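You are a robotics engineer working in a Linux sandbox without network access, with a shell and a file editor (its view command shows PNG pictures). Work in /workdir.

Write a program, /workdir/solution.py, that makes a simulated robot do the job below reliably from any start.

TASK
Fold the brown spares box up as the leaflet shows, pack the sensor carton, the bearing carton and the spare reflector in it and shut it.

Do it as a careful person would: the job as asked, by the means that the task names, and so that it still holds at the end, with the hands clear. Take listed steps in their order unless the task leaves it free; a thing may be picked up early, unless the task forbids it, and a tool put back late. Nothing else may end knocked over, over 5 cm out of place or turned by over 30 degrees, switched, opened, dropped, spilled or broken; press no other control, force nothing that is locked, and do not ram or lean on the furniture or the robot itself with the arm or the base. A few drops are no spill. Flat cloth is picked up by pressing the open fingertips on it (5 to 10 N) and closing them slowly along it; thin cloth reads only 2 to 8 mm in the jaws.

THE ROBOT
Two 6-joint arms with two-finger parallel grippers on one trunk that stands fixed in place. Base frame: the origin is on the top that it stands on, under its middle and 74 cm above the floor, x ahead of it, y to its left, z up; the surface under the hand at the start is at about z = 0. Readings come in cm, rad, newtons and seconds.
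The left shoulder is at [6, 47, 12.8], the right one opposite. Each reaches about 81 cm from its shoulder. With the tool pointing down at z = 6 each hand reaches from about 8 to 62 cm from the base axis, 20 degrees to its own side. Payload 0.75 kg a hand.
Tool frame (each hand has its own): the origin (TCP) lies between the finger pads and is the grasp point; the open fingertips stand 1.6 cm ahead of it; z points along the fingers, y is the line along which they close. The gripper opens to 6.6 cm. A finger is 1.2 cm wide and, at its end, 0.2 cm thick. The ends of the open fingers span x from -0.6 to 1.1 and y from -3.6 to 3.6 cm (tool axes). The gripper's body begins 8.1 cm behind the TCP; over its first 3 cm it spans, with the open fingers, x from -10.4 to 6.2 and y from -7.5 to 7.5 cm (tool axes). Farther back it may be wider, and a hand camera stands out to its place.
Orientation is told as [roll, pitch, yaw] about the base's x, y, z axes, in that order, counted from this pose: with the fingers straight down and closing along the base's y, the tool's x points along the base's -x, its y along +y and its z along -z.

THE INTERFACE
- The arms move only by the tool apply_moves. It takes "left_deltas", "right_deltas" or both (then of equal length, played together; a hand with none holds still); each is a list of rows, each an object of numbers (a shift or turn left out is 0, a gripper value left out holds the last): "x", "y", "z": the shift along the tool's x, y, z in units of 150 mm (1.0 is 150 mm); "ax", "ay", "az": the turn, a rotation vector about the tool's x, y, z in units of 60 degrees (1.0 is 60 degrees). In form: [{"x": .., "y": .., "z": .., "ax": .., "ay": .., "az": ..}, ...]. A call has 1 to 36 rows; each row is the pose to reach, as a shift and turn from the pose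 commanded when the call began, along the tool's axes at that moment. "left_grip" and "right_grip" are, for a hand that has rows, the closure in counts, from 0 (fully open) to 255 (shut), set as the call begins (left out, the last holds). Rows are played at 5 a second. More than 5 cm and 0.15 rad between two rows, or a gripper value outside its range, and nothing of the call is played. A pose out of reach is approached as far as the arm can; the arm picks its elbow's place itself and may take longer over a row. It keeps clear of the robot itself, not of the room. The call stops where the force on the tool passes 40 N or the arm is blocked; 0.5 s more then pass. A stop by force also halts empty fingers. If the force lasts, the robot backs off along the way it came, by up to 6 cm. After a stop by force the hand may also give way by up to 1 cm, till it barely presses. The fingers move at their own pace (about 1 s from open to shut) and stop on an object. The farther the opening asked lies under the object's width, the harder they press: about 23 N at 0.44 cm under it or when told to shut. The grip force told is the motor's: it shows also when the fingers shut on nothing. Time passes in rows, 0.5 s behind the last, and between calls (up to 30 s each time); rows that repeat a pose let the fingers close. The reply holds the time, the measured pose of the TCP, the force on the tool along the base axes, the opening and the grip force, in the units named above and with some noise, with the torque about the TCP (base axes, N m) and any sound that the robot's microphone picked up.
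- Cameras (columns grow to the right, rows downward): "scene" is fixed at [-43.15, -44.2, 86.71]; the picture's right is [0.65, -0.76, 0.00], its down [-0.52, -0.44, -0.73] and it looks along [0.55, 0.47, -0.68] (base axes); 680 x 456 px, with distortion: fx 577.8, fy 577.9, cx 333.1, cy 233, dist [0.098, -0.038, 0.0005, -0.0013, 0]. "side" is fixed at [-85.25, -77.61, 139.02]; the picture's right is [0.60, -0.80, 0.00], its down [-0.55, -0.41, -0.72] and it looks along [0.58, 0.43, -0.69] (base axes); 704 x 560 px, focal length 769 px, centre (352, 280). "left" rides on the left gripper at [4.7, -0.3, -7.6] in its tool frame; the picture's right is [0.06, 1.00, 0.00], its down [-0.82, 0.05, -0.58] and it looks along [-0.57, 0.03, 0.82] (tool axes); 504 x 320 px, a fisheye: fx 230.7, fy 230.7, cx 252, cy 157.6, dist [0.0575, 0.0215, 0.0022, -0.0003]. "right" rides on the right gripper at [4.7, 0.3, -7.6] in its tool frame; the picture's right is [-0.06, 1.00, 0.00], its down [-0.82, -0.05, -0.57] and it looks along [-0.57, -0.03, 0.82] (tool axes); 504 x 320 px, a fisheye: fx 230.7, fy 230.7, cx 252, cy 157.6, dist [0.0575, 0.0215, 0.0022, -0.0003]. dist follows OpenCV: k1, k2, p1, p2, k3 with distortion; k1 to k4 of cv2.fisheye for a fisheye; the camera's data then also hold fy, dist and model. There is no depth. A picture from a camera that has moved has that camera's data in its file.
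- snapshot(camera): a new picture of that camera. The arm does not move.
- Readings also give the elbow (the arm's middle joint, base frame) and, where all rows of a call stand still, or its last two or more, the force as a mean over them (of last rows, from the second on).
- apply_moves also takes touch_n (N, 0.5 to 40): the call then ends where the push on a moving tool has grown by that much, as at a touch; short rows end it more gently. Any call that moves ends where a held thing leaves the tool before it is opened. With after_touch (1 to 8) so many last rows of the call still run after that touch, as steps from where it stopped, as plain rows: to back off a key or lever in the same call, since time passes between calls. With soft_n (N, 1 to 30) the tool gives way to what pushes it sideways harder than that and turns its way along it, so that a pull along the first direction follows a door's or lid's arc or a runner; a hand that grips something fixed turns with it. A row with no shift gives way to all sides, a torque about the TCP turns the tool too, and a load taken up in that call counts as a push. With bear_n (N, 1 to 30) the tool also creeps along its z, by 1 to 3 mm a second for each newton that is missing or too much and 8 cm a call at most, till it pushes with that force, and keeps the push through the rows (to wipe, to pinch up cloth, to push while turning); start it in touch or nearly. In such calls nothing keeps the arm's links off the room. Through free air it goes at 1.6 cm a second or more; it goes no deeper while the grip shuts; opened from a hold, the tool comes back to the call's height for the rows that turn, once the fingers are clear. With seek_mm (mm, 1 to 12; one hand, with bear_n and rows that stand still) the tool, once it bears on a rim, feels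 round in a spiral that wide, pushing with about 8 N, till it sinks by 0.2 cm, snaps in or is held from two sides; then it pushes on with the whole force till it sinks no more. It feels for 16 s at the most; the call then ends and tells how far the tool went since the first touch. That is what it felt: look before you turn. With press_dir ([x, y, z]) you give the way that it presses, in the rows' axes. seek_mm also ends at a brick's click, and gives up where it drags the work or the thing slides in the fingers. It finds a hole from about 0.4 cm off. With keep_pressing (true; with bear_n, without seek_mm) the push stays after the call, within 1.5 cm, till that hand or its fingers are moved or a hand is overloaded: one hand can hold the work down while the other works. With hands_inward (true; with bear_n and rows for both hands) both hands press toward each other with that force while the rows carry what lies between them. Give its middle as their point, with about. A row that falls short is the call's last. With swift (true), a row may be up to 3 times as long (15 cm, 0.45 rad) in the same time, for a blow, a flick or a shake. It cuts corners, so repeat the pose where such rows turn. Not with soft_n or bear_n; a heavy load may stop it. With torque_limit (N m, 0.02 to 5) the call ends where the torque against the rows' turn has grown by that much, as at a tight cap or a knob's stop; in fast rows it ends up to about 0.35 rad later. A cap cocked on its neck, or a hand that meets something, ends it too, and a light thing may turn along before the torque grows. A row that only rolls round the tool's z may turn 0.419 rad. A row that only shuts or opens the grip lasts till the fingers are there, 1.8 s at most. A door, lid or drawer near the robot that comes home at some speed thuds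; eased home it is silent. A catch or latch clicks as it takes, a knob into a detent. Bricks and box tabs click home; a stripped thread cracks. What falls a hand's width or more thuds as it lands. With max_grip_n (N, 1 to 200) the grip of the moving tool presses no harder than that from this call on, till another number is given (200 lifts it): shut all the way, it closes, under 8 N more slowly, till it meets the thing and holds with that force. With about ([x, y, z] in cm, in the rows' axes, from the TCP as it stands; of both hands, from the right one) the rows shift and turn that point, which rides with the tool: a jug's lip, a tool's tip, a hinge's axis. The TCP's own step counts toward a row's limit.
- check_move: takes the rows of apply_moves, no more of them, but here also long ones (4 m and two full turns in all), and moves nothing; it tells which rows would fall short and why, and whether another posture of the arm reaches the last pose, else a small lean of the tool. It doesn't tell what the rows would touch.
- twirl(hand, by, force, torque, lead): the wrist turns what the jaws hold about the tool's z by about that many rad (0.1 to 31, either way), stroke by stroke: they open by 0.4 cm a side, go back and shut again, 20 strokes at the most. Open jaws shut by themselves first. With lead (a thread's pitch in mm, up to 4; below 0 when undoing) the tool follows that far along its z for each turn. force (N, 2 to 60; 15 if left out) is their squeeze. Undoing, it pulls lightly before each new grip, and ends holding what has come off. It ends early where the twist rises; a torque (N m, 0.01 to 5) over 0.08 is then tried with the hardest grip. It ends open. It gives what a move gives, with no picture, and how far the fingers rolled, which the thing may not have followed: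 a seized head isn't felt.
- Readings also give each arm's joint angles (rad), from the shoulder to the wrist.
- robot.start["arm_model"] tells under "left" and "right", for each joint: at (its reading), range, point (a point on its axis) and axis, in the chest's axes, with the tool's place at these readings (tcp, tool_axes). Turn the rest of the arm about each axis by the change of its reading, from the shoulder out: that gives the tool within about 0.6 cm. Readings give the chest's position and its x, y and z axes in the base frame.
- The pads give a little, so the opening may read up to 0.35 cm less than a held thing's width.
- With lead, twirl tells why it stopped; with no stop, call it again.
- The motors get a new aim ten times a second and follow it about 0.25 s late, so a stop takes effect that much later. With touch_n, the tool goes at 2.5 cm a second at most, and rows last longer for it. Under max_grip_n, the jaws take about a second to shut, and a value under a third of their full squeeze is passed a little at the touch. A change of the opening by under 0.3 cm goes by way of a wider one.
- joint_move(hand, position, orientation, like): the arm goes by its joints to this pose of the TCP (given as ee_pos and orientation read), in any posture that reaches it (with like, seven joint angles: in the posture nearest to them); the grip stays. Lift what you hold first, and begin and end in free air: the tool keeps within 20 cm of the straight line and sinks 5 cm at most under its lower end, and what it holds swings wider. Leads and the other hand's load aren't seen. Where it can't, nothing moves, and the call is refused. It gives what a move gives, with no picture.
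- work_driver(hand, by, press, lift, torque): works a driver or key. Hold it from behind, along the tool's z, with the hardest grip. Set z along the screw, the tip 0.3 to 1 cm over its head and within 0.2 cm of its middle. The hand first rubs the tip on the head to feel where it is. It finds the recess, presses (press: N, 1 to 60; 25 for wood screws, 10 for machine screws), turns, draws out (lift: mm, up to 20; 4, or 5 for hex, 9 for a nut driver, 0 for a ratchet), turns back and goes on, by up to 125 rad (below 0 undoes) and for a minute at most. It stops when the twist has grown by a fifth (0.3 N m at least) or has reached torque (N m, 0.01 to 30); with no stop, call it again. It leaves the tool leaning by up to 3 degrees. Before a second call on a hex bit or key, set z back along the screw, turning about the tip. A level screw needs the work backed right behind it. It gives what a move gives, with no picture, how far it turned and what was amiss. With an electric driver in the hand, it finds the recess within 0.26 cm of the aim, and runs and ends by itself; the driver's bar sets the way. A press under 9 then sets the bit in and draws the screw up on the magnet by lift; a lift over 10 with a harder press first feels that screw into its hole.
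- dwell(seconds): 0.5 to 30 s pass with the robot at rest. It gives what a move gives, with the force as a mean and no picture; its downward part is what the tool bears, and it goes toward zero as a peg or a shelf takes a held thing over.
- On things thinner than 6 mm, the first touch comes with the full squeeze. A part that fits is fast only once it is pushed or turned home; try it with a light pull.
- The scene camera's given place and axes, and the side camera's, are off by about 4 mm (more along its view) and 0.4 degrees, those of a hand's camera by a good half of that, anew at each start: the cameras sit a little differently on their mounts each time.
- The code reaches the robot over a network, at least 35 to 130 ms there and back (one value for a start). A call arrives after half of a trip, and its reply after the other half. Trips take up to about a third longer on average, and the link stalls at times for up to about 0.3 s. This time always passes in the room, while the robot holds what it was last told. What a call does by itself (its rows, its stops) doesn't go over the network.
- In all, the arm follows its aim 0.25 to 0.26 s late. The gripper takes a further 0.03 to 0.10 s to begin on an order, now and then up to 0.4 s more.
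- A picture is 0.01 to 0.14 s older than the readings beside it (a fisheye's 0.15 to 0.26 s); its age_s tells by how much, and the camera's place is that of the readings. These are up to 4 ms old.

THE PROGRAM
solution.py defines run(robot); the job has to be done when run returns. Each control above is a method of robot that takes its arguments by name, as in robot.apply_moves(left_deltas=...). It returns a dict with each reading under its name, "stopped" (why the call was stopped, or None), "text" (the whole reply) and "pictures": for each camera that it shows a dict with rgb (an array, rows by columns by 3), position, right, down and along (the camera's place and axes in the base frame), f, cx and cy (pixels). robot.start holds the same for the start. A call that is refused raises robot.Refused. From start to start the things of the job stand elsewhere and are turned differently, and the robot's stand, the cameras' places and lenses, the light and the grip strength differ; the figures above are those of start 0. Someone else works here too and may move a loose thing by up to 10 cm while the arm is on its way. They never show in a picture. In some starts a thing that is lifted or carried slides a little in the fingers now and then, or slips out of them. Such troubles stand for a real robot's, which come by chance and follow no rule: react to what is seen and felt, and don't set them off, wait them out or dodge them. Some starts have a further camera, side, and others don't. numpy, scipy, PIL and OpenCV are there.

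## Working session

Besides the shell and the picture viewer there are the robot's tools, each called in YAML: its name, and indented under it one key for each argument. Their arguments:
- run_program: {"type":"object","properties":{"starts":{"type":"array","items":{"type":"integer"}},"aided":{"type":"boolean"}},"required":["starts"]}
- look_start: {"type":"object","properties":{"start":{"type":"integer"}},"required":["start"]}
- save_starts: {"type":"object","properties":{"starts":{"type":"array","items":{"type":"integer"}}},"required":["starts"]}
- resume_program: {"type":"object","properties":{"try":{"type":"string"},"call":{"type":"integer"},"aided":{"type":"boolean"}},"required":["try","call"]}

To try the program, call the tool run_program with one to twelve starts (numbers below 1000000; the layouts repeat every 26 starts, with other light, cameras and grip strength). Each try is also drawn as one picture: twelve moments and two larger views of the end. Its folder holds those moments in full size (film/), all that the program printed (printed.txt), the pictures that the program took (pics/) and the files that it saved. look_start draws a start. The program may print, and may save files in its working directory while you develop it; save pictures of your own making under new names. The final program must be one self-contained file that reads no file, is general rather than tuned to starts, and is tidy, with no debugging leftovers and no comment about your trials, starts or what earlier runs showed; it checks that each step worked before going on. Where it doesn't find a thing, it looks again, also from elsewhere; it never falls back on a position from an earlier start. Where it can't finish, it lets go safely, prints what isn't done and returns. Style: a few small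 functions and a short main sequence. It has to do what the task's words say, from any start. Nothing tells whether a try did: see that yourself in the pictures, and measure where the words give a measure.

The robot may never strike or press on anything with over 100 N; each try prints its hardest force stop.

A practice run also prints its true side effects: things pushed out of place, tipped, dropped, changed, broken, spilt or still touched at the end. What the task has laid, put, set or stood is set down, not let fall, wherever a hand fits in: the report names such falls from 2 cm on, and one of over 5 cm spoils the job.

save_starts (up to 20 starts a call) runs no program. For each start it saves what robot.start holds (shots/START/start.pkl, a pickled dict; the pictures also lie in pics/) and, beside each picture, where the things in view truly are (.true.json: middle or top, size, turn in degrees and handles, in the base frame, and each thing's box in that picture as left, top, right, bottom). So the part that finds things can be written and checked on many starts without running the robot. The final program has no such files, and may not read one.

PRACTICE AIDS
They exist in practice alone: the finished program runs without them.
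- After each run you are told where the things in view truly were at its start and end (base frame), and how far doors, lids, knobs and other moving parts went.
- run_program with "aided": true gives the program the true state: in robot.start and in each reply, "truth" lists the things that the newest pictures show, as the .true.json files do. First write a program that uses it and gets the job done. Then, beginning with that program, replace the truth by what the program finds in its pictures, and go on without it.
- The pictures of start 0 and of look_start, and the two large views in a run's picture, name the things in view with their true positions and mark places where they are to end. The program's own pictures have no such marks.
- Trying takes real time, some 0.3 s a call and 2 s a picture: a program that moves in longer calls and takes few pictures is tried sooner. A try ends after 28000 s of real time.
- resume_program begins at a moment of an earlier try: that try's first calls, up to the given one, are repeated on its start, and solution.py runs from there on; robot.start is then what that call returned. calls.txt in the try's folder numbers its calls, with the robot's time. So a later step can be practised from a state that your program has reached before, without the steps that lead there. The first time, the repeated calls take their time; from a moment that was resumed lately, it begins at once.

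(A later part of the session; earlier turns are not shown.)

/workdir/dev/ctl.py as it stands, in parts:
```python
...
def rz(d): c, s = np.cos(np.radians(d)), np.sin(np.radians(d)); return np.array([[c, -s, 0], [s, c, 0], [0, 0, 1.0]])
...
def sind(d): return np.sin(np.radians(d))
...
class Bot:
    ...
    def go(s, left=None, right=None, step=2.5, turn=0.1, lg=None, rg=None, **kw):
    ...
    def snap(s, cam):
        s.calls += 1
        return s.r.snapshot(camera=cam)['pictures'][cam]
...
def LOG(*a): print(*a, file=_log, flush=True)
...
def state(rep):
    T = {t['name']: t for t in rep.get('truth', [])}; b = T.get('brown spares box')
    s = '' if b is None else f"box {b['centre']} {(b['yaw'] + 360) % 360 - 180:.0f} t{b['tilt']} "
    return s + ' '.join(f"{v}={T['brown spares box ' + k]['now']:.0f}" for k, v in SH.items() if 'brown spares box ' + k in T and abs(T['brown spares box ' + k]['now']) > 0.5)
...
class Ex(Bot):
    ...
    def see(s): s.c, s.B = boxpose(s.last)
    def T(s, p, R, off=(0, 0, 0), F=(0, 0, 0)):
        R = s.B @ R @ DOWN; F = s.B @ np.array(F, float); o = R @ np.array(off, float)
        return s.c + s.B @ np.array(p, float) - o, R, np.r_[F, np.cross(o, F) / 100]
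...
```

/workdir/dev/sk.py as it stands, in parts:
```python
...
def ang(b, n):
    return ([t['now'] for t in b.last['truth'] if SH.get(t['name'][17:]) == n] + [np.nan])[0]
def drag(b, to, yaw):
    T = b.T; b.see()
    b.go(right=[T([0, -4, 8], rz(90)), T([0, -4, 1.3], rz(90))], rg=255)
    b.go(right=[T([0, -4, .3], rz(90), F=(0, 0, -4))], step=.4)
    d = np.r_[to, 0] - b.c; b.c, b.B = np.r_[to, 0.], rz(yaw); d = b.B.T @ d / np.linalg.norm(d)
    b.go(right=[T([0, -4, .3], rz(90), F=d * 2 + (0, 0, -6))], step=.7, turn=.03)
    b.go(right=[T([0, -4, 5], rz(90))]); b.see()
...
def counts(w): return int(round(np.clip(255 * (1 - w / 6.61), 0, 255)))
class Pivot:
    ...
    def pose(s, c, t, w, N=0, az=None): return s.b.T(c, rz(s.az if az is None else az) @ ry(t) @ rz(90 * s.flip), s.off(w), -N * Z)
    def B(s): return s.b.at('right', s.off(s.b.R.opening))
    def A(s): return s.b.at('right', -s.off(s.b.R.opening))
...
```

```bash
cd /workdir && ./lg
```

```text
15 S- 5.63 F16 5.60/12 3.42/0
17 rest r [-11.11  -1.24   1.33] e [-0.   -0.02  0.06] F [0 2 0] box [15.6, -18.0, 0.2] 7 t0 
19 0.0 r [-10.22  -1.06   0.57] e [ 0.11 -0.06 -0.07] F [-1  0  0] box [15.9, -18.0, 0.2] 7 t0 
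20 0.0 r [-8.33 -1.2   0.85] e [-0.03 -0.2   0.01] F [-1 -2  0] box [15.9, -18.0, 0.2] 7 t0 
21 rest r [-8.34 -1.06  0.97] e [ 0.01 -0.06  0.06] F [1 2 0] box [15.9, -18.0, 0.2] 7 t0 
30 S+ 5.42 F10 5.39/12 3.48/6
32 rest r [10.96 -1.5   1.14] e [ 0.01 -0.17 -0.08] F [-2 -1  1] box [15.7, -18.4, 0.2] 6 t0 S+=6
34 0.0 r [10.32 -1.09  0.66] e [-0.01 -0.09  0.1 ] F [ 2  2 -1] box [12.6, -19.0, 0.2] 9 t0 S+=5
35 0.0 r [ 8.32 -1.05  0.86] e [ 0.02 -0.05  0.09] F [ 2  2 -1] box [12.5, -19.0, 0.2] 9 t0 S+=5
36 rest r [ 8.37 -1.19  0.83] e [ 0.02 -0.19 -0.01] F [-1  0  0] box [12.5, -19.0, 0.2] 9 t0 S+=5
39 FE+ r [4.85 5.3  0.25] e [-0.06 -0.29 -0.07] F [ 1  2 17] box [12.5, -19.0, 0.2] 9 t0 S+=5
40 FE+ r [4.92 5.2  0.24] e [ 0.08 -0.13  0.  ] F [ 2  3 12] box [12.5, -19.1, 0.2] 9 t0 S+=5
41 3.07 r [4.63 5.1  0.25] e [-0.24 -0.21  0.01] F [0 2 8] box [12.5, -19.2, 0.2] 9 t0 S+=5
42 (np.float64(1.9395695266134152), 1.91) r [4.56 5.04 0.25] e [-0.31 -0.27  0.  ] F [-1  3 11] box [12.5, -19.2, 0.2] 9 t0 S+=5
43 rest r [4.45 7.22 7.15] e [-0.03 -0.31 -0.26] F [ 0  1 -2] box [12.8, -19.5, 0.2] 9 t0 S+=5
45 BE+ r [ 4.92 -5.96  0.23] e [ 0.01 -0.38 -0.06] F [ 1  1 16] box [12.8, -19.5, 0.2] 9 t0 S+=5
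46 BE+ r [ 4.95 -6.16  0.24] e [-0.   -0.19  0.01] F [2 3 9] box [12.8, -19.5, 0.2] 9 t0 S+=5
47 3.1 r [ 4.84 -6.27  0.25] e [-0.08 -0.3   0.03] F [-1 -2 13] box [12.9, -19.9, 0.2] 9 t0 S+=5
48 (np.float64(1.3062065204727673), 1.13) r [ 4.91 -6.63  0.23] e [-0.03 -0.66  0.01] F [-1 -4 18] box [12.9, -20.2, 0.2] 9 t0 S+=5
49 rest r [ 4.63 -8.38  7.21] e [ 0.09 -0.2  -0.19] F [ 0  0 -1] box [13.0, -19.3, 0.2] 8 t0 S+=5
51 BE- r [-4.99 -5.86  0.25] e [-0.08 -0.27 -0.03] F [ 0  1 18] box [13.0, -19.3, 0.2] 8 t0 S+=5
52 BE- r [-5.08 -6.07  0.27] e [-0.06 -0.2   0.01] F [-3  4 11] box [13.0, -19.5, 0.2] 9 t0 S+=5
53 3.1 r [-4.92 -6.16  0.26] e [ 0.09 -0.28  0.01] F [ 0 -1 14] box [13.0, -19.5, 0.2] 9 t0 S+=5
54 (np.float64(1.4104690091047618), 1.19) r [-4.84 -6.4   0.26] e [ 0.17 -0.52  0.01] F [ 1 -7 22] box [13.1, -19.7, 0.2] 9 t0 S+=5
55 rest r [-4.76 -8.25  7.42] e [-0.14 -0.16  0.  ] F [ 0  0 -2] box [12.9, -19.0, 0.2] 9 t0 S+=5
57 FE- r [-4.93  5.36  0.26] e [-0.04 -0.25 -0.05] F [ 1  1 20] box [12.9, -19.0, 0.2] 9 t0 S+=5
58 FE- r [-5.11  5.25  0.27] e [-0.2  -0.12  0.01] F [-3  0 15] box [12.9, -19.0, 0.2] 9 t0 S+=5
59 3.16 r [-4.8   5.05  0.28] e [ 0.14 -0.32  0.02] F [ 1  2 11] box [12.9, -18.9, 0.2] 9 t0 S+=5
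60 (np.float64(1.9076947620887081), 1.86) r [-4.81  5.06  0.29] e [ 0.13 -0.3   0.02] F [ 2  3 11] box [12.9, -18.9, 0.2] 9 t0 S+=5
61 rest r [-4.46  7.58  7.43] e [0.09 0.01 0.01] F [ 0  0 -1] box [12.8, -19.3, 0.2] 9 t0 S+=5
64 box [12.8, -19.3, 0.2] 9 t0 S+=5
65 box [12.8, -19.3, 0.2] 9 t0 S+=5
```

```bash
cd /workdir && ls && cat dev/ctl.py
```

```text
dev
lg
pics
runs
shots
solution.py
start0
tab.py
import numpy as np, cv2, time, pickle
from scipy.spatial.transform import Rotation as Rot
np.set_printoptions(precision=2, suppress=True, linewidth=200)
DOWN = np.diag([-1.0, 1.0, -1.0])
SHOULDER = {'left': np.array([6.0, 47.0, 12.8]), 'right': np.array([6.0, -47.0, 12.8])}
UPPER, BEND, FORE, HAND = np.hypot(6, 30), np.arctan2(6, 30), 30.0, 19.97
TIP = np.array([0.3, 0.0, 1.6])
SAG = np.array([0, 13.7, 6.4, 31, 21.7, 0]) / 1000
DRAG = np.array([4.5, 1.9, 0, 3.4, 2.0, 5.6]) / 1000
DRAG_LOADED = np.array([0, 7.1, 9.6, 7.4, 5.9, 0]) / 1000
PLAY = np.array([3, 0, 0, 6, 3, 2]) / 1000
def rx(d): c, s = np.cos(np.radians(d)), np.sin(np.radians(d)); return np.array([[1.0, 0, 0], [0, c, -s], [0, s, c]])
def ry(d): c, s = np.cos(np.radians(d)), np.sin(np.radians(d)); return np.array([[c, 0, s], [0, 1.0, 0], [-s, 0, c]])
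def rz(d): c, s = np.cos(np.radians(d)), np.sin(np.radians(d)); return np.array([[c, -s, 0], [s, c, 0], [0, 0, 1.0]])
def cosd(d): return np.cos(np.radians(d))
def sind(d): return np.sin(np.radians(d))
def links(q):
    d = np.degrees(q); A = rz(d[0]); F = A @ ry(d[1] + d[2]); G = F @ rz(d[3]); R = G @ ry(d[4]) @ rz(d[5])
    return UPPER * (A @ ry(d[1] + np.degrees(BEND)))[:, 2], FORE * F[:, 2], R, np.array([A[:, 2], A[:, 1], A[:, 1], F[:, 2], G[:, 1], R[:, 2]])
def fk(h, q):
    up, fore, R, _ = links(q)
    return SHOULDER[h] + up + fore + HAND * R[:, 2], R
def load(q):
    up, fore, R, axes = links(q)
    arm = np.outer([0, 1, 0, 0, 0, 0], up / 30) + np.outer([0, 1, 1, 0, 0, 0], fore / 31.5) + 0.214 * R[:, 2] - 0.03 * R[:, 0]
    return (np.cross(arm, [0, 0, -1.0]) * axes).sum(1)
STIFF = np.array([65, 180, 130, 65, 125, 10.0])
def jacobian(q):
    up, fore, R, axes = links(q); t = HAND * R[:, 2] + R @ TIP
    return np.c_[np.cross(axes, [up + fore + t, up + fore + t, fore + t, t, t, t]) / 100, axes]
def ik(h, p, R):
    w = p - HAND * R[:, 2] - SHOULDER[h]; r = np.hypot(w[0], w[1]); d = np.linalg.norm(w)
    e = np.arccos(np.clip((d * d - UPPER ** 2 - FORE ** 2) / (2 * UPPER * FORE), -1, 1))
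    q0 = np.arctan2(w[1], w[0]); q1 = np.arctan2(r, w[2]) - np.arctan2(FORE * np.sin(e), UPPER + FORE * np.cos(e)) - BEND; q2 = e + BEND
    M = (rz(np.degrees(q0)) @ ry(np.degrees(q1 + q2))).T @ R
    return np.array([q0, q1, q2, np.arctan2(M[1, 2], M[0, 2]), np.arccos(np.clip(M[2, 2], -1, 1)), np.arctan2(M[2, 1], -M[2, 0])])
QLO = np.array([-3, -1.78, 0.3, -3, 0.1, -3]); QHI = np.array([3, 1.2, 3.05, 3, 2.17, 3])
class Halt(Exception): pass
def run(robot):
    try: main(robot)
    except Halt: pass
class Arm:
    def __init__(s, name, rep):
        s.name = name; s.off = np.zeros(6); s.way = np.zeros(6); s.bias = np.zeros(6); s.push = np.zeros(6); s.read(rep)
        s.cmd = (s.told[0] + [0.05, 0, 0.55], DOWN); s.q = s.joints()
    def read(s, rep):
        s.told = np.array(rep[s.name + '_ee_pos'], float), Rot.from_euler('xyz', rep[s.name + '_orientation']).as_matrix() @ DOWN
        s.force = np.array(rep[s.name + '_force']); s.opening = rep[s.name + '_opening']
    def joints(s): return ik(s.name, *s.told) + s.off - PLAY * s.way
    def tip(s, q=None):
        p, R = fk(s.name, s.joints() if q is None else q); return p + R @ TIP, R
    def goal(s): return (*s.tip(s.q), s.push)
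    def aim(s, p, R, push=np.zeros(6)):
        s.push = push
        q = ik(s.name, p - R @ TIP, R)
        if (q < QLO).any() or (q > QHI).any(): LOG('LIMIT', s.name, p, q); raise Halt
        s.way = np.clip(s.way + (q - s.q) / 0.004, -1, 1); s.q = q; t = load(q)
        return fk(s.name, q - s.off + s.bias + jacobian(q) @ push / STIFF - SAG * t + s.way * (PLAY + DRAG + DRAG_LOADED * np.abs(t)))
    def rows(s, poses):
        p0, Q = s.cmd; out = []
        for pose in poses:
            s.cmd = p, R = s.aim(*pose)
            d = np.r_[Q.T @ (p - p0) / 15, Rot.from_matrix(Q.T @ R).as_rotvec() / np.radians(60)]
            out.append(dict(zip(('x', 'y', 'z', 'ax', 'ay', 'az'), map(float, d))))
        return out
class Bot:
    def __init__(s, robot):
        s.r = robot; s.last = robot.start; s.arm = {h: Arm(h, s.last) for h in SHOULDER}; s.L, s.R = s.arm['left'], s.arm['right']; s.calls = 0
    def take(s, rep):
        s.last = rep; s.calls += 1
        for a in s.arm.values(): a.read(rep)
    def go(s, left=None, right=None, step=2.5, turn=0.1, lg=None, rg=None, **kw):
        W = {h: [(*x, np.zeros(6))[:3] for x in w] for h, w in (('left', left), ('right', right)) if w}
        for h, g in (('left', lg), ('right', rg)):
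            if g is not None: kw[h + '_grip'] = g; W.setdefault(h, [s.arm[h].goal()])
        at = {h: s.arm[h].goal() for h in W}; P = {h: [] for h in W}
        for i in range(max(map(len, W.values()))):
            to = {h: W[h][min(i, len(W[h]) - 1)] for h in W}
            d = {h: (np.array(to[h][0]) - at[h][0], Rot.from_matrix(at[h][1].T @ to[h][1]).as_rotvec()) for h in W}
            n = max(1, int(np.ceil(max(max(np.linalg.norm(v) / step, np.linalg.norm(a) / turn, np.linalg.norm(to[h][2] - at[h][2]) / 3) for h, (v, a) in d.items()))))
            for h, (v, a) in d.items(): P[h] += [(at[h][0] + v * k / n, at[h][1] @ Rot.from_rotvec(a * k / n).as_matrix(), at[h][2] + (to[h][2] - at[h][2]) * k / n) for k in range(1, n + 1)]
            at = {h: P[h][-1] for h in W}
        for i in range(0, max(map(len, P.values())), 36):
            s.take(s.r.apply_moves(**{h + '_deltas': s.arm[h].rows(P[h][i:i + 36]) for h in P}, **kw))
            odd = [l for l in s.last['text'].split('\n') if not l.startswith(('time_s', 'left_', 'right_', 'chest', 'left joints', 'right joints', 'stops so'))]
            if odd: LOG('  !!', [o[:110] for o in odd])
            if s.last['stopped'] or 'short' in s.last['text']:
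                for h in P: a = s.arm[h]; a.q = a.joints(); a.way[:] = 0; a.cmd = a.aim(*a.tip())
                s.dump(); raise Halt
            s.dump()
        return True
    def dump(s): pickle.dump((s.calls, {h: a.__dict__ for h, a in s.arm.items()}), _dat); _dat.flush()
    def snap(s, cam):
        s.calls += 1
        return s.r.snapshot(camera=cam)['pictures'][cam]
_log = open('log.txt', 'w'); _dat = open('dat.pkl', 'wb')
def LOG(*a): print(*a, file=_log, flush=True)
SH = {'left side': 'S+', 'right side': 'S-', 'left front ear': 'FE+', 'right front ear': 'FE-', 'left back ear': 'BE+', 'right back ear': 'BE-', 'front wall': 'FW', 'wall top': 'WT', 'inner wall': 'IW', 'back wall': 'BW', 'lid': 'LID', 'left lid wing': 'W+', 'right lid wing': 'W-', 'lid flap': 'FL'}
def state(rep):
    T = {t['name']: t for t in rep.get('truth', [])}; b = T.get('brown spares box')
    s = '' if b is None else f"box {b['centre']} {(b['yaw'] + 360) % 360 - 180:.0f} t{b['tilt']} "
    return s + ' '.join(f"{v}={T['brown spares box ' + k]['now']:.0f}" for k, v in SH.items() if 'brown spares box ' + k in T and abs(T['brown spares box ' + k]['now']) > 0.5)
def boxpose(rep):
    b = [t for t in rep['truth'] if t['name'] == 'brown spares box'][0]
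    return np.array([b['centre'][0], b['centre'][1], 0]), rz(b['yaw'] + 180)
class Ex(Bot):
    def __init__(s, robot):
        Bot.__init__(s, robot)
        s.R.off = np.array([-9.9, -3.2+6, -3.2+4, 9.7, 11.3, -36.6]) / 1000; s.L.off = np.array([19.2, -13.5+6, -1.8+4, -74, -14.8, 6.9]) / 1000
        for a in s.arm.values(): a.q = a.joints()
        if RESUME:
            s.calls, d = pickle.loads(RESUME)
            for h in d: s.arm[h].__dict__.update(d[h])
        s.see()
    def see(s): s.c, s.B = boxpose(s.last)
    def T(s, p, R, off=(0, 0, 0), F=(0, 0, 0)):
        R = s.B @ R @ DOWN; F = s.B @ np.array(F, float); o = R @ np.array(off, float)
        return s.c + s.B @ np.array(p, float) - o, R, np.r_[F, np.cross(o, F) / 100]
    def at(s, h, off=(0, 0, 0)):
        p, R = s.arm[h].tip(); return s.B.T @ (p + R @ off - s.c)
    def log(s, h, tag='', off=(0, 0, 0)):
        a = s.arm[h]; p, R = a.tip(); g, Q, _ = a.goal()
        LOG(s.calls, tag, h[0], s.B.T @ (p + R @ off - s.c), 'e', s.B.T @ (p - g), 'F', np.round(s.B.T @ a.force).astype(int), state(s.last))
```

```bash
cd /workdir && cat dev/sk.py && cat dev/e11.py && cat dev/e10.py && cat dev/mk.py && cat lg
```

```text
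X, Y, Z = np.eye(3)
def ang(b, n):
    return ([t['now'] for t in b.last['truth'] if SH.get(t['name'][17:]) == n] + [np.nan])[0]
def drag(b, to, yaw):
    T = b.T; b.see()
    b.go(right=[T([0, -4, 8], rz(90)), T([0, -4, 1.3], rz(90))], rg=255)
    b.go(right=[T([0, -4, .3], rz(90), F=(0, 0, -4))], step=.4)
    d = np.r_[to, 0] - b.c; b.c, b.B = np.r_[to, 0.], rz(yaw); d = b.B.T @ d / np.linalg.norm(d)
    b.go(right=[T([0, -4, .3], rz(90), F=d * 2 + (0, 0, -6))], step=.7, turn=.03)
    b.go(right=[T([0, -4, 5], rz(90))]); b.see()
RL = rx(-30) @ rz(-90)
def counts(w): return int(round(np.clip(255 * (1 - w / 6.61), 0, 255)))
class Pivot:
    def __init__(s, b, az, flip): s.b, s.az, s.flip = b, az, flip
    def off(s, w): return np.array([0, s.flip * w / 2, 0])
    def pose(s, c, t, w, N=0, az=None): return s.b.T(c, rz(s.az if az is None else az) @ ry(t) @ rz(90 * s.flip), s.off(w), -N * Z)
    def B(s): return s.b.at('right', s.off(s.b.R.opening))
    def A(s): return s.b.at('right', -s.off(s.b.R.opening))
def pinch(b, hinge, az, flip, L, name, roll=45, N=12, back=.8, high=7):
    b.see(); P = Pivot(b, az, flip); n = rz(az)[:, 0]; c = np.r_[hinge, 0] - back * n; w = min(6.6, L + back + 1); a = c + w * n
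    b.go(right=[P.pose(a + high * Z, 7, -w), P.pose(a + Z, 7, -w)], rg=counts(w), max_grip_n=9); w = b.R.opening
    b.go(right=[P.pose(a, 7, -w, 3)], step=.4); z = P.A()[2]; c[2] = z + .3
    b.go(right=[P.pose(c + .3 * Z, 0, w), P.pose(c, 0, w), P.pose(c, 0, w, N)], step=.3); t = 0; c = P.B()
    for k in (1, .7):
        t += np.degrees((P.A()[2] - z) / w) * k; b.go(right=[P.pose(c, t, w, N)], turn=.02)
    b.go(right=[P.pose(c, t, w - .5, N)] + [P.pose(c, t, w - 1, N)] * 4, rg=255); w = b.R.opening; c[:2] = P.B()[:2]; o = [f'{w:.2f} F{b.R.force[2]:.0f}']; a0 = 0
    for a in (10, 22, 34, roll):
        b.go(right=[P.pose(c, t - x, b.R.opening, N) for x in np.linspace(a0, a, 4)], turn=.04); a0 = a
        o.append(f'{b.R.opening:.2f}/{ang(b, name):.0f}')
        if b.R.opening < w - 1.2 or a >= roll: break
    LOG(b.calls, name, *o)
    b.go(right=[P.pose(c, t - a, 5.8, 4), P.pose(c + .5 * Z, t - a, 5.8)], rg=counts(5.8))
    b.go(right=[P.pose(c + Z, 0, 5.8)]); b.log('right', 'rest')
    return z
def clamp(b, hinge, az, flip, z, name, over=16, t0=8):
    b.see(); P = Pivot(b, az, flip); n = rz(az)[:, 0]; c = np.r_[hinge, z + .9] - .3 * n
    for k in range(3):
        b.go(right=[P.pose(c, t0, 5)], rg=counts(5), max_grip_n=20)
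        b.go(right=[P.pose(c, t0, w) for w in (4.5, 4, 4, 4, 4)], rg=255); b.log('right', b.R.opening); w = b.R.opening
        h = np.r_[hinge, z + .15]
        b.go(right=[P.pose(h + rz(az) @ ry(t) @ [-.15, 0, .75], t, w) for t in np.linspace(t0, -over, 5)], turn=.05, step=.6); b.log('right', b.R.opening); w = b.R.opening
        b.go(right=[P.pose(c, 0, w)], rg=counts(5)); b.log('right', 'rest'); b.see()
        if w < 1: break
    b.go(right=[P.pose(c + 7 * Z, 0, w)])
def ear(b, sx, sy, name, over=100, N=10):
    b.see(); m = lambda a: np.degrees(np.arctan2(sy * sind(a), sx * cosd(a))); P = Pivot(b, 0, sx); c = np.array([4.9 * sx, 5.6 * sy, .3]); t = -4
    b.go(right=[P.pose(c + 7 * Z, t, 6.6, 0, m(38)), P.pose(c + Z, t, 6.6, 0, m(38))], rg=0, max_grip_n=20)
    b.go(right=[P.pose(c, t, 6.6, 2, m(38)), P.pose(c, t, 6.6, N, m(38))], step=.4); c = P.B(); b.log('right', name, P.off(6.6))
    b.go(right=[P.pose(c, t, 6.6, N, m(a)) for a in (46, 54, 62, 70)]); b.log('right', name, P.off(6.6))
    b.go(right=[P.pose(c, t - 2, w, N, m(70)) for w in (5.4, 4.2, 3.2, 3.2)] + [P.pose(c, t - 2, 3.2, N, m(a)) for a in (80, 90, over)], rg=counts(3.2)); b.log('right', b.R.opening, P.off(3.2))
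    w = (np.array([8.65, 7.8]) - np.abs(c[:2])) @ [cosd(over), sind(over)] + .15
    b.go(right=[P.pose(c, t - 2, x, N, m(over)) for x in (2.2, w, w)], rg=counts(w)); b.log('right', (w, b.R.opening), P.off(w))
    b.go(right=[P.pose(c, t - 2, x, 4, m(over)) for x in (2.6, 3.8, 4.5)] + [P.pose(c + 7 * Z, t, 4.5, 0, m(over))], rg=counts(4.5)); b.log('right', 'rest')
def main(robot):
    b = Ex(robot); T = b.T
    drag(b, [16, -18.5], 5); b.go(right=[T([0, -6, 22], rz(90))], rg=0); b.snap('right'); b.go(right=[T([0, -4, 9], rz(90))])
    for s, name in ((-1, 'S-'), (1, 'S+')):
        z = pinch(b, [8.65 * s, -1], 90 - 90 * s, s, 4.8, name); clamp(b, [8.65 * s, -1], 90 - 90 * s, s, z, name)
    for sx, sy, name in ((1, 1, 'FE+'), (1, -1, 'BE+'), (-1, -1, 'BE-'), (-1, 1, 'FE-')): ear(b, sx, sy, name)
    b.go(right=[T([0, -6, 22], rz(90))], rg=0); b.snap('right')
    for k in range(2): b.take(robot.dwell(seconds=20)); b.dump(); LOG(b.calls, state(b.last))
def pinch(b, s, grip, N, turn, hA=0., steps=(4, 8, 11, 14), y=-1, w=5.6):
    T = b.T; b.see(); n = s * X; name = 'S+' if s > 0 else 'S-'; h = 'right'
    e = np.array([13.45 * s, y, 0]); fA = np.array([0, -3.3 * s, 0]); fB = -fA; R = lambda t: ry(s * t) @ rz(90); a = e + (6.6 - w) * n
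    b.go(right=[T(a + 3 * Z, R(7), fA), T(a + Z, R(7), fA)], rg=0)
    b.go(right=[T(a, R(7), fA, -3 * Z)], step=.4); zA = b.at(h, fA)[2]; c = e - w * n + (zA + .3) * Z
    b.go(right=[T(c + .3 * Z, R(0), fB), T(c, R(0), fB), T(c, R(0), fB, -N * Z)], step=.3); t = 0; o = []; c = b.at(h, fB)
    for k in range(2):
        d = b.at(h, fA)[2] - zA; o.append(f'{d:.2f}'); t += np.degrees((d - hA) / 6.6) * (1, .7)[k]
        b.go(right=[T(c, R(t), fB, -N * Z)], turn=.02)
    o.append(f'{b.at(h, fA)[2] - zA:.2f} t {t:.1f} F {b.R.force[2]:.0f} |')
    b.go(right=[b.R.goal()] * 6, rg=255, max_grip_n=grip); a0 = 0
    for a in (0,) + steps:
        if a: b.go(right=[T(c, R(t - x), fB, -N * Z) for x in np.linspace(a0, a, 3)[1:]], turn=turn); a0 = a
        fB = np.array([0, s * b.R.opening / 2, 0])
        if not a: c = np.r_[b.at(h, fB)[:2], c[2]]; b.go(right=[T(c, R(t), fB, -N * Z)] * 2)
        o.append(f'{b.R.opening:.1f}/{ang(b, name):.0f}:{100 * (b.at(h, -fB)[2] - zA - 4.8 * sind(ang(b, name))):.0f}')
        if b.R.opening < 4.6: break
    LOG(f'{name} g{grip} N{N} v{turn}', *o)
    b.go(right=[b.R.goal()], rg=0); p = b.at(h); b.go(right=[T(p + Z, R(t - a)), T(p + 3 * Z, R(0))])
def main(robot):
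    b = Ex(robot); T = b.T
    drag(b, [17, -18.5], 5); b.go(right=[T([0, -8, 22], rz(90))]); b.snap('right'); b.go(right=[T([0, -4, 8], rz(90))])
    for grip, N, turn in ((6, 10, .02), (4, 8, .02), (9, 12, .02), (6, 10, .05), (4, 8, .05), (9, 12, .05), (6, 6, .02)):
        for s in (-1, 1): pinch(b, s, grip, N, turn)
import sys,pickle
res=None
if len(sys.argv)>2:
    f=open(f'/workdir/runs/{sys.argv[2]}/dat.pkl','rb')
    while True:
        try: d=pickle.load(f)
        except EOFError: break
        if d[0]<=int(sys.argv[3]): res=pickle.dumps((int(sys.argv[3]),)+tuple(d[1:]))
open('/workdir/solution.py','w').write(f'RESUME={res!r}\n'+''.join(open(f'/workdir/dev/{n}.py').read() for n in ['ctl']+sys.argv[1].split(',')))
#!/bin/bash
D=${1:-$(ls -d /workdir/runs/* | tail -1)}; head -c ${2:-5000} $D/log.txt | cut -c1-220
```

View /workdir/pics/leaf.png

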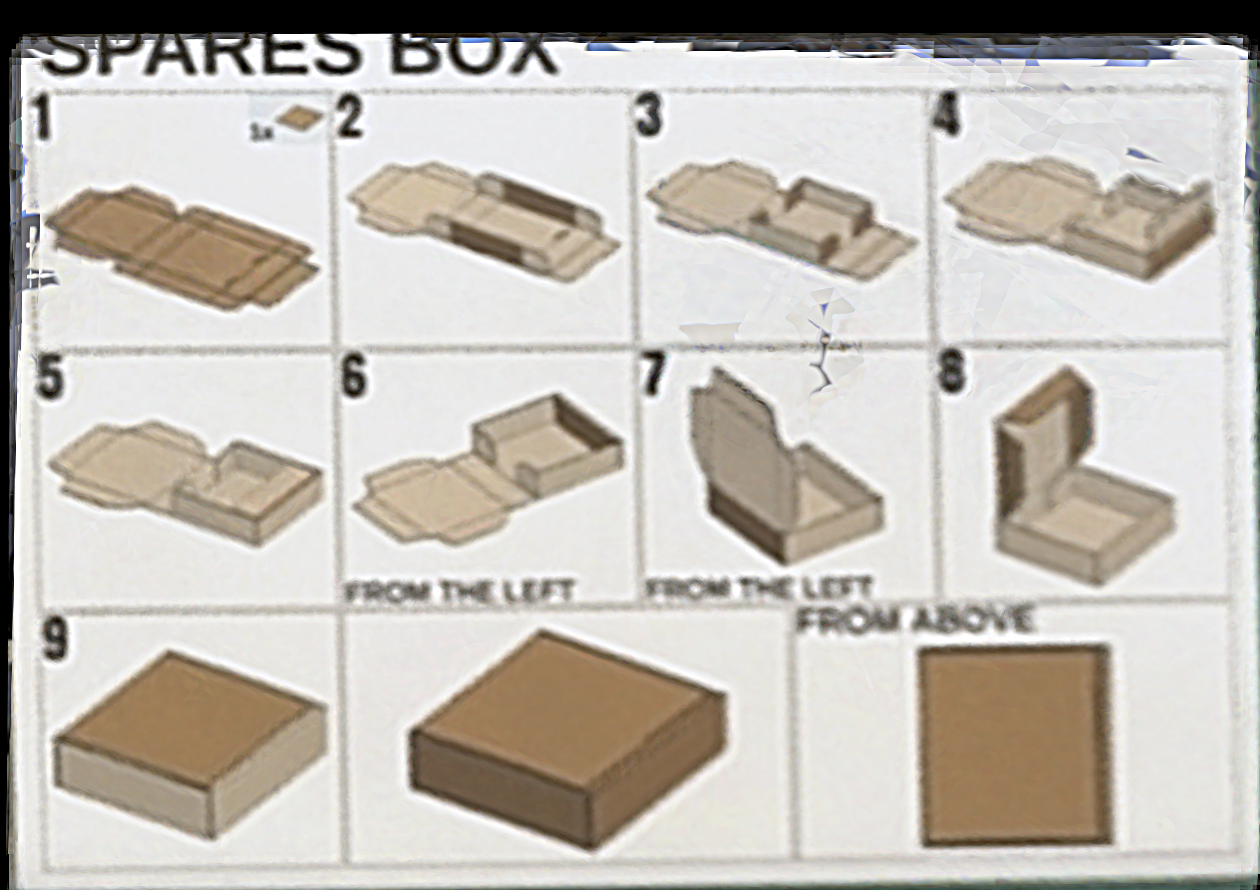

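View /workdir/start0/pics/000_scene.png

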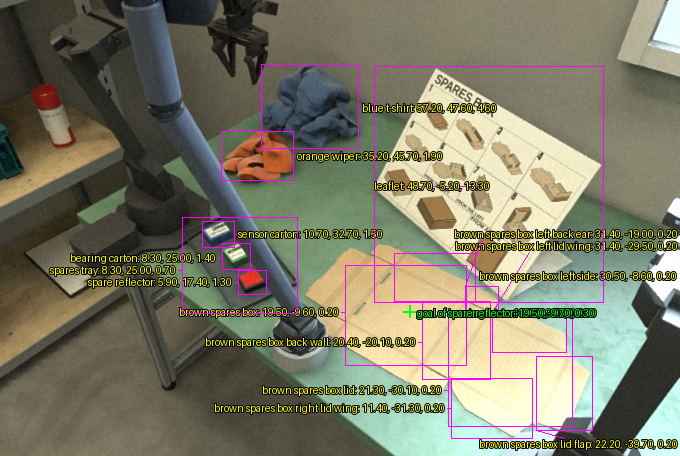

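```bash
cd /workdir && ./lg runs/022_start0 2500; echo ------; ./lg runs/021_start0 2500; head -20 runs/022_start0/calls.txt | cut -c1-150
```

```text
15 S- 5.63 F16 5.60/12 3.42/0
17 rest r [-11.11  -1.24   1.33] e [-0.   -0.02  0.06] F [0 2 0] box [15.6, -18.0, 0.2] 7 t0 
19 0.0 r [-10.22  -1.06   0.57] e [ 0.11 -0.06 -0.07] F [-1  0  0] box [15.9, -18.0, 0.2] 7 t0 
20 0.0 r [-8.33 -1.2   0.85] e [-0.03 -0.2   0.01] F [-1 -2  0] box [15.9, -18.0, 0.2] 7 t0 
21 rest r [-8.34 -1.06  0.97] e [ 0.01 -0.06  0.06] F [1 2 0] box [15.9, -18.0, 0.2] 7 t0 
30 S+ 5.42 F10 5.39/12 3.48/6
32 rest r [10.96 -1.5   1.14] e [ 0.01 -0.17 -0.08] F [-2 -1  1] box [15.7, -18.4, 0.2] 6 t0 S+=6
34 0.0 r [10.32 -1.09  0.66] e [-0.01 -0.09  0.1 ] F [ 2  2 -1] box [12.6, -19.0, 0.2] 9 t0 S+=5
35 0.0 r [ 8.32 -1.05  0.86] e [ 0.02 -0.05  0.09] F [ 2  2 -1] box [12.5, -19.0, 0.2] 9 t0 S+=5
36 rest r [ 8.37 -1.19  0.83] e [ 0.02 -0.19 -0.01] F [-1  0  0] box [12.5, -19.0, 0.2] 9 t0 S+=5
39 FE+ r [4.85 5.3  0.25] e [-0.06 -0.29 -0.07] F [ 1  2 17] box [12.5, -19.0, 0.2] 9 t0 S+=5
40 FE+ r [4.92 5.2  0.24] e [ 0.08 -0.13  0.  ] F [ 2  3 12] box [12.5, -19.1, 0.2] 9 t0 S+=5
41 3.07 r [4.63 5.1  0.25] e [-0.24 -0.21  0.01] F [0 2 8] box [12.5, -19.2, 0.2] 9 t0 S+=5
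42 (np.float64(1.9395695266134152), 1.91) r [4.56 5.04 0.25] e [-0.31 -0.27  0.  ] F [-1  3 11] box [12.5, -19.2, 0.2] 9 t0 S+=5
43 rest r [4.45 7.22 7.15] e [-0.03 -0.31 -0.26] F [ 0  1 -2] box [12.8, -19.5, 0.2] 9 t0 S+=5
45 BE+ r [ 4.92 -5.96  0.23] e [ 0.01 -0.38 -0.06] F [ 1  1 16] box [12.8, -19.5, 0.2] 9 t0 S+=5
46 BE+ r [ 4.95 -6.16  0.24] e [-0.   -0.19  0.01] F [2 3 9] box [12.8, -19.5, 0.2] 9 t0 S+=5
47 3.1 r [ 4.84 -6.27  0.25] e [-0.08 -0.3   0.03] F [-1 -2 13] box [12.9, -19.9, 0.2] 9 t0 S+=5
48 (np.float64(1.3062065204727673), 1.13) r [ 4.91 -6.63  0.23] e [-0.03 -0.66  0.01] F [-1 -4 18] box [12.9, -20.2, 0.2] 9 t0 S+=5
49 rest r [ 4.63 -8.38  7.21] e [ 0.09 -0.2  -0.19] F [ 0  0 -1] box [13.0, -19.3, 0.2] 8 t0 S+=5
51 BE- r [-4.99 -5.86  0.25] e [-0.08 -0.27 -0.03] F [ 0  1 18] box [13.0, -19.3, 0.2] 8 t0 S+=5
52 BE- r [-5.08 -6.07  0.27] e [-0.06 -0.2   0.01] F [-3  4 11] box [13.0, -19.5, 0.2] 9 t0 S+=5
53 3.1 r [-4.92 -6.16  0.26] e [ 0.09 -0.28  0.01] F [ 0 -1 14] box [13.0, -19.5, 0.2] 9 t0 S+=5
54 (np.float64(1.4104690091047618), 1.19) r [-4.84 -6.4   0.26] e [ 0.17 -0.52  0.01] F [ 1 -7 22] box [13.1, -19.7, 0.2] 9 t0 S+=5
55 rest r [-4.76 -8.25  7.42] e [-0.14 -0.16  0.  ] F [ 0  0 -2] box [12.9, -19.0, 0.2] 9 t0 S+=5
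57 FE- r [-4.93  5.36  0.26] e [-0.04 -0.25 -0.05] F [ 1  1 20] box [12.9, -19.0, 0.2] 9 t0 S+=5
58 FE- r [-5.11  5.25  0.27] e [-0.2
------
S- g6 N10 v0.02 0.28 0.01 0.00 t 2.5 F 13 | 5.4/0:-2 5.2/5:-3 5.2/10:-5 5.2/13:-3 5.2/16:-2
S+ g6 N10 v0.02 0.29 0.01 0.00 t 2.6 F 13 | 5.8/0:-1 4.9/0:37 2.6/0:51
S- g4 N8 v0.02 0.27 -0.01 -0.00 t 2.3 F 12 | 5.6/0:-6 4.2/2:23
S+ g4 N8 v0.02 0.32 0.00 0.00 t 2.8 F 11 | 4.9/0:-0 4.9/5:1 4.9/9:0 3.2/0:75
S- g9 N12 v0.02 0.28 -0.01 -0.02 t 2.3 F 22 | 5.6/2:-19 5.6/7:-23 5.6/12:-24 5.6/16:-23 5.5/19:-23
S+ g9 N12 v0.02 0.28 -0.01 -0.01 t 2.4 F 14 | 5.5/0:-4 5.5/6:-2 5.5/10:-3 5.5/14:-7 5.5/17:-4
S- g6 N10 v0.05 0.25 0.00 -0.00 t 2.2 F 10 | 5.7/4:-30 5.4/9:-31 5.4/14:-33 5.4/17:-32 5.3/20:-33
S+ g6 N10 v0.05 0.28 -0.01 -0.02 t 2.4 F 11 | 5.5/1:-10 5.5/7:-13 5.5/11:-15 5.4/15:-15 5.4/18:-11
S- g4 N8 v0.05 0.27 -0.01 -0.01 t 2.3 F 7 | 5.2/5:-36 4.5/8:-21
S+ g4 N8 v0.05 0.25 0.01 -0.02 t 2.2 F 10 | 5.5/3:-25 5.5/8:-29 5.5/13:-30 5.5/15:-15 3.9/3:80
S- g9 N12 v0.05 0.31 0.02 0.02 t 2.8 F 18 | 4.9/6:-53 4.8/11:-55 4.8/15:-56 4.7/19:-56 4.7/22:-56
S+ g9 N12 v0.05 0.27 -0.00 -0.00 t 2.4 F 13 | 5.5/4:-29 5.5/9:-27 5.5/14:-33 5.4/17:-32 5.4/20:-30
S- g6 N6 v0.02 0.26 -0.03 -0.03 t 2.1 F 3 | 4.8/6:-47 4.6/11:-50
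S+ g6 N6 v0.02 0.25 0.00 0.00 t 2.1 F 6 | 5.5/5:-41 5.5/10:-43 5.4/15:-42 5.4/19:-40 5.3/20:-30
1 4.6 s apply_moves
2 5.7 s apply_moves
3 9.1 s apply_moves
4 10.2 s apply_moves
5 12.2 s apply_moves
6 12.2 s snapshot
7 14.0 s apply_moves
8 16.2 s apply_moves
9 17.3 s apply_moves
10 19.5 s apply_moves
11 20.6 s apply_moves
12 21.4 s apply_moves
13 22.9 s apply_moves
14 25.0 s apply_moves
15 27.1 s apply_moves
16 28.6 s apply_moves
17 30.0 s apply_moves
18 31.0 s apply_moves
19 32.6 s apply_moves
20 36.1 s apply_moves
```

```bash
cd /workdir && cat > dev/e12.py <<'EOF'
def strokes(b, hinge, az, flip, L, name, rolls, N=12, G=9, back=.8, high=3, turn=.05):
    b.see(); P = Pivot(b, az, flip); n = rz(az)[:, 0]; c = np.r_[hinge, 0] - back * n; W = w = min(6.6, L + back + 1); a = c + w * n
    b.go(right=[P.pose(a + high * Z, 7, -w), P.pose(a + Z, 7, -w)], rg=counts(w), max_grip_n=G); w = b.R.opening
    b.go(right=[P.pose(a, 7, -w, 3)], step=.4); z = P.A()[2]; c[2] = z + .3
    b.go(right=[P.pose(c + .3 * Z, 0, w), P.pose(c, 0, w), P.pose(c, 0, w, N)], step=.3); t = 0; c = P.B()
    for k in (1, .7):
        t += np.degrees((P.A()[2] - z) / w) * k; b.go(right=[P.pose(c, t, w, N)], turn=.02)
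    for roll in rolls:
        b.go(right=[P.pose(c, t, W, N)] * 6, rg=255); w = b.R.opening; c[:2] = P.B()[:2]; o = [f'{w:.2f} F{b.R.force[2]:.0f} B{P.B()}']; a0 = 0
        b.go(right=[P.pose(c, t, w, N)] * 2)
        for a in np.linspace(0, roll, 5)[1:]:
            b.go(right=[P.pose(c, t - x, b.R.opening, N) for x in np.linspace(a0, a, 3)[1:]], turn=turn); a0 = a
            o.append(f'{b.R.opening:.2f}/{ang(b, name):.0f}:{100 * (P.A()[2] - z - L * sind(ang(b, name))):.0f}F{b.R.force[2]:.0f}')
            if b.R.opening < w - 1.2: break
        o.append(f'B{P.B()}')
        b.go(right=[P.pose(c, t - a, W, 6)] * 2, rg=counts(W))
        b.go(right=[P.pose(c, t - a / 2, W, 6), P.pose(c, t, W, N)]); b.see()
        LOG(b.calls, name, *o, '| rest', state(b.last), P.A()[2] - z)
        if not b.R.opening > 5: break
    b.go(right=[P.pose(c + 7 * Z, 0, W)])
    return z
def main(robot):
    b = Ex(robot); T = b.T
    drag(b, [16, -18.5], 5); b.go(right=[T([0, -6, 22], rz(90))], rg=0); b.snap('right'); b.go(right=[T([0, -4, 9], rz(90))])
    for s, name, rolls in ((-1, 'S-', (14, 16, 20, 24, 30, 36)), (1, 'S+', (14, 20, 30, 40))):
        z = strokes(b, [8.65 * s, -1], 90 - 90 * s, s, 4.8, name, rolls)
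EOF
python dev/mk.py sk,e12
```

```text
(no output)
```

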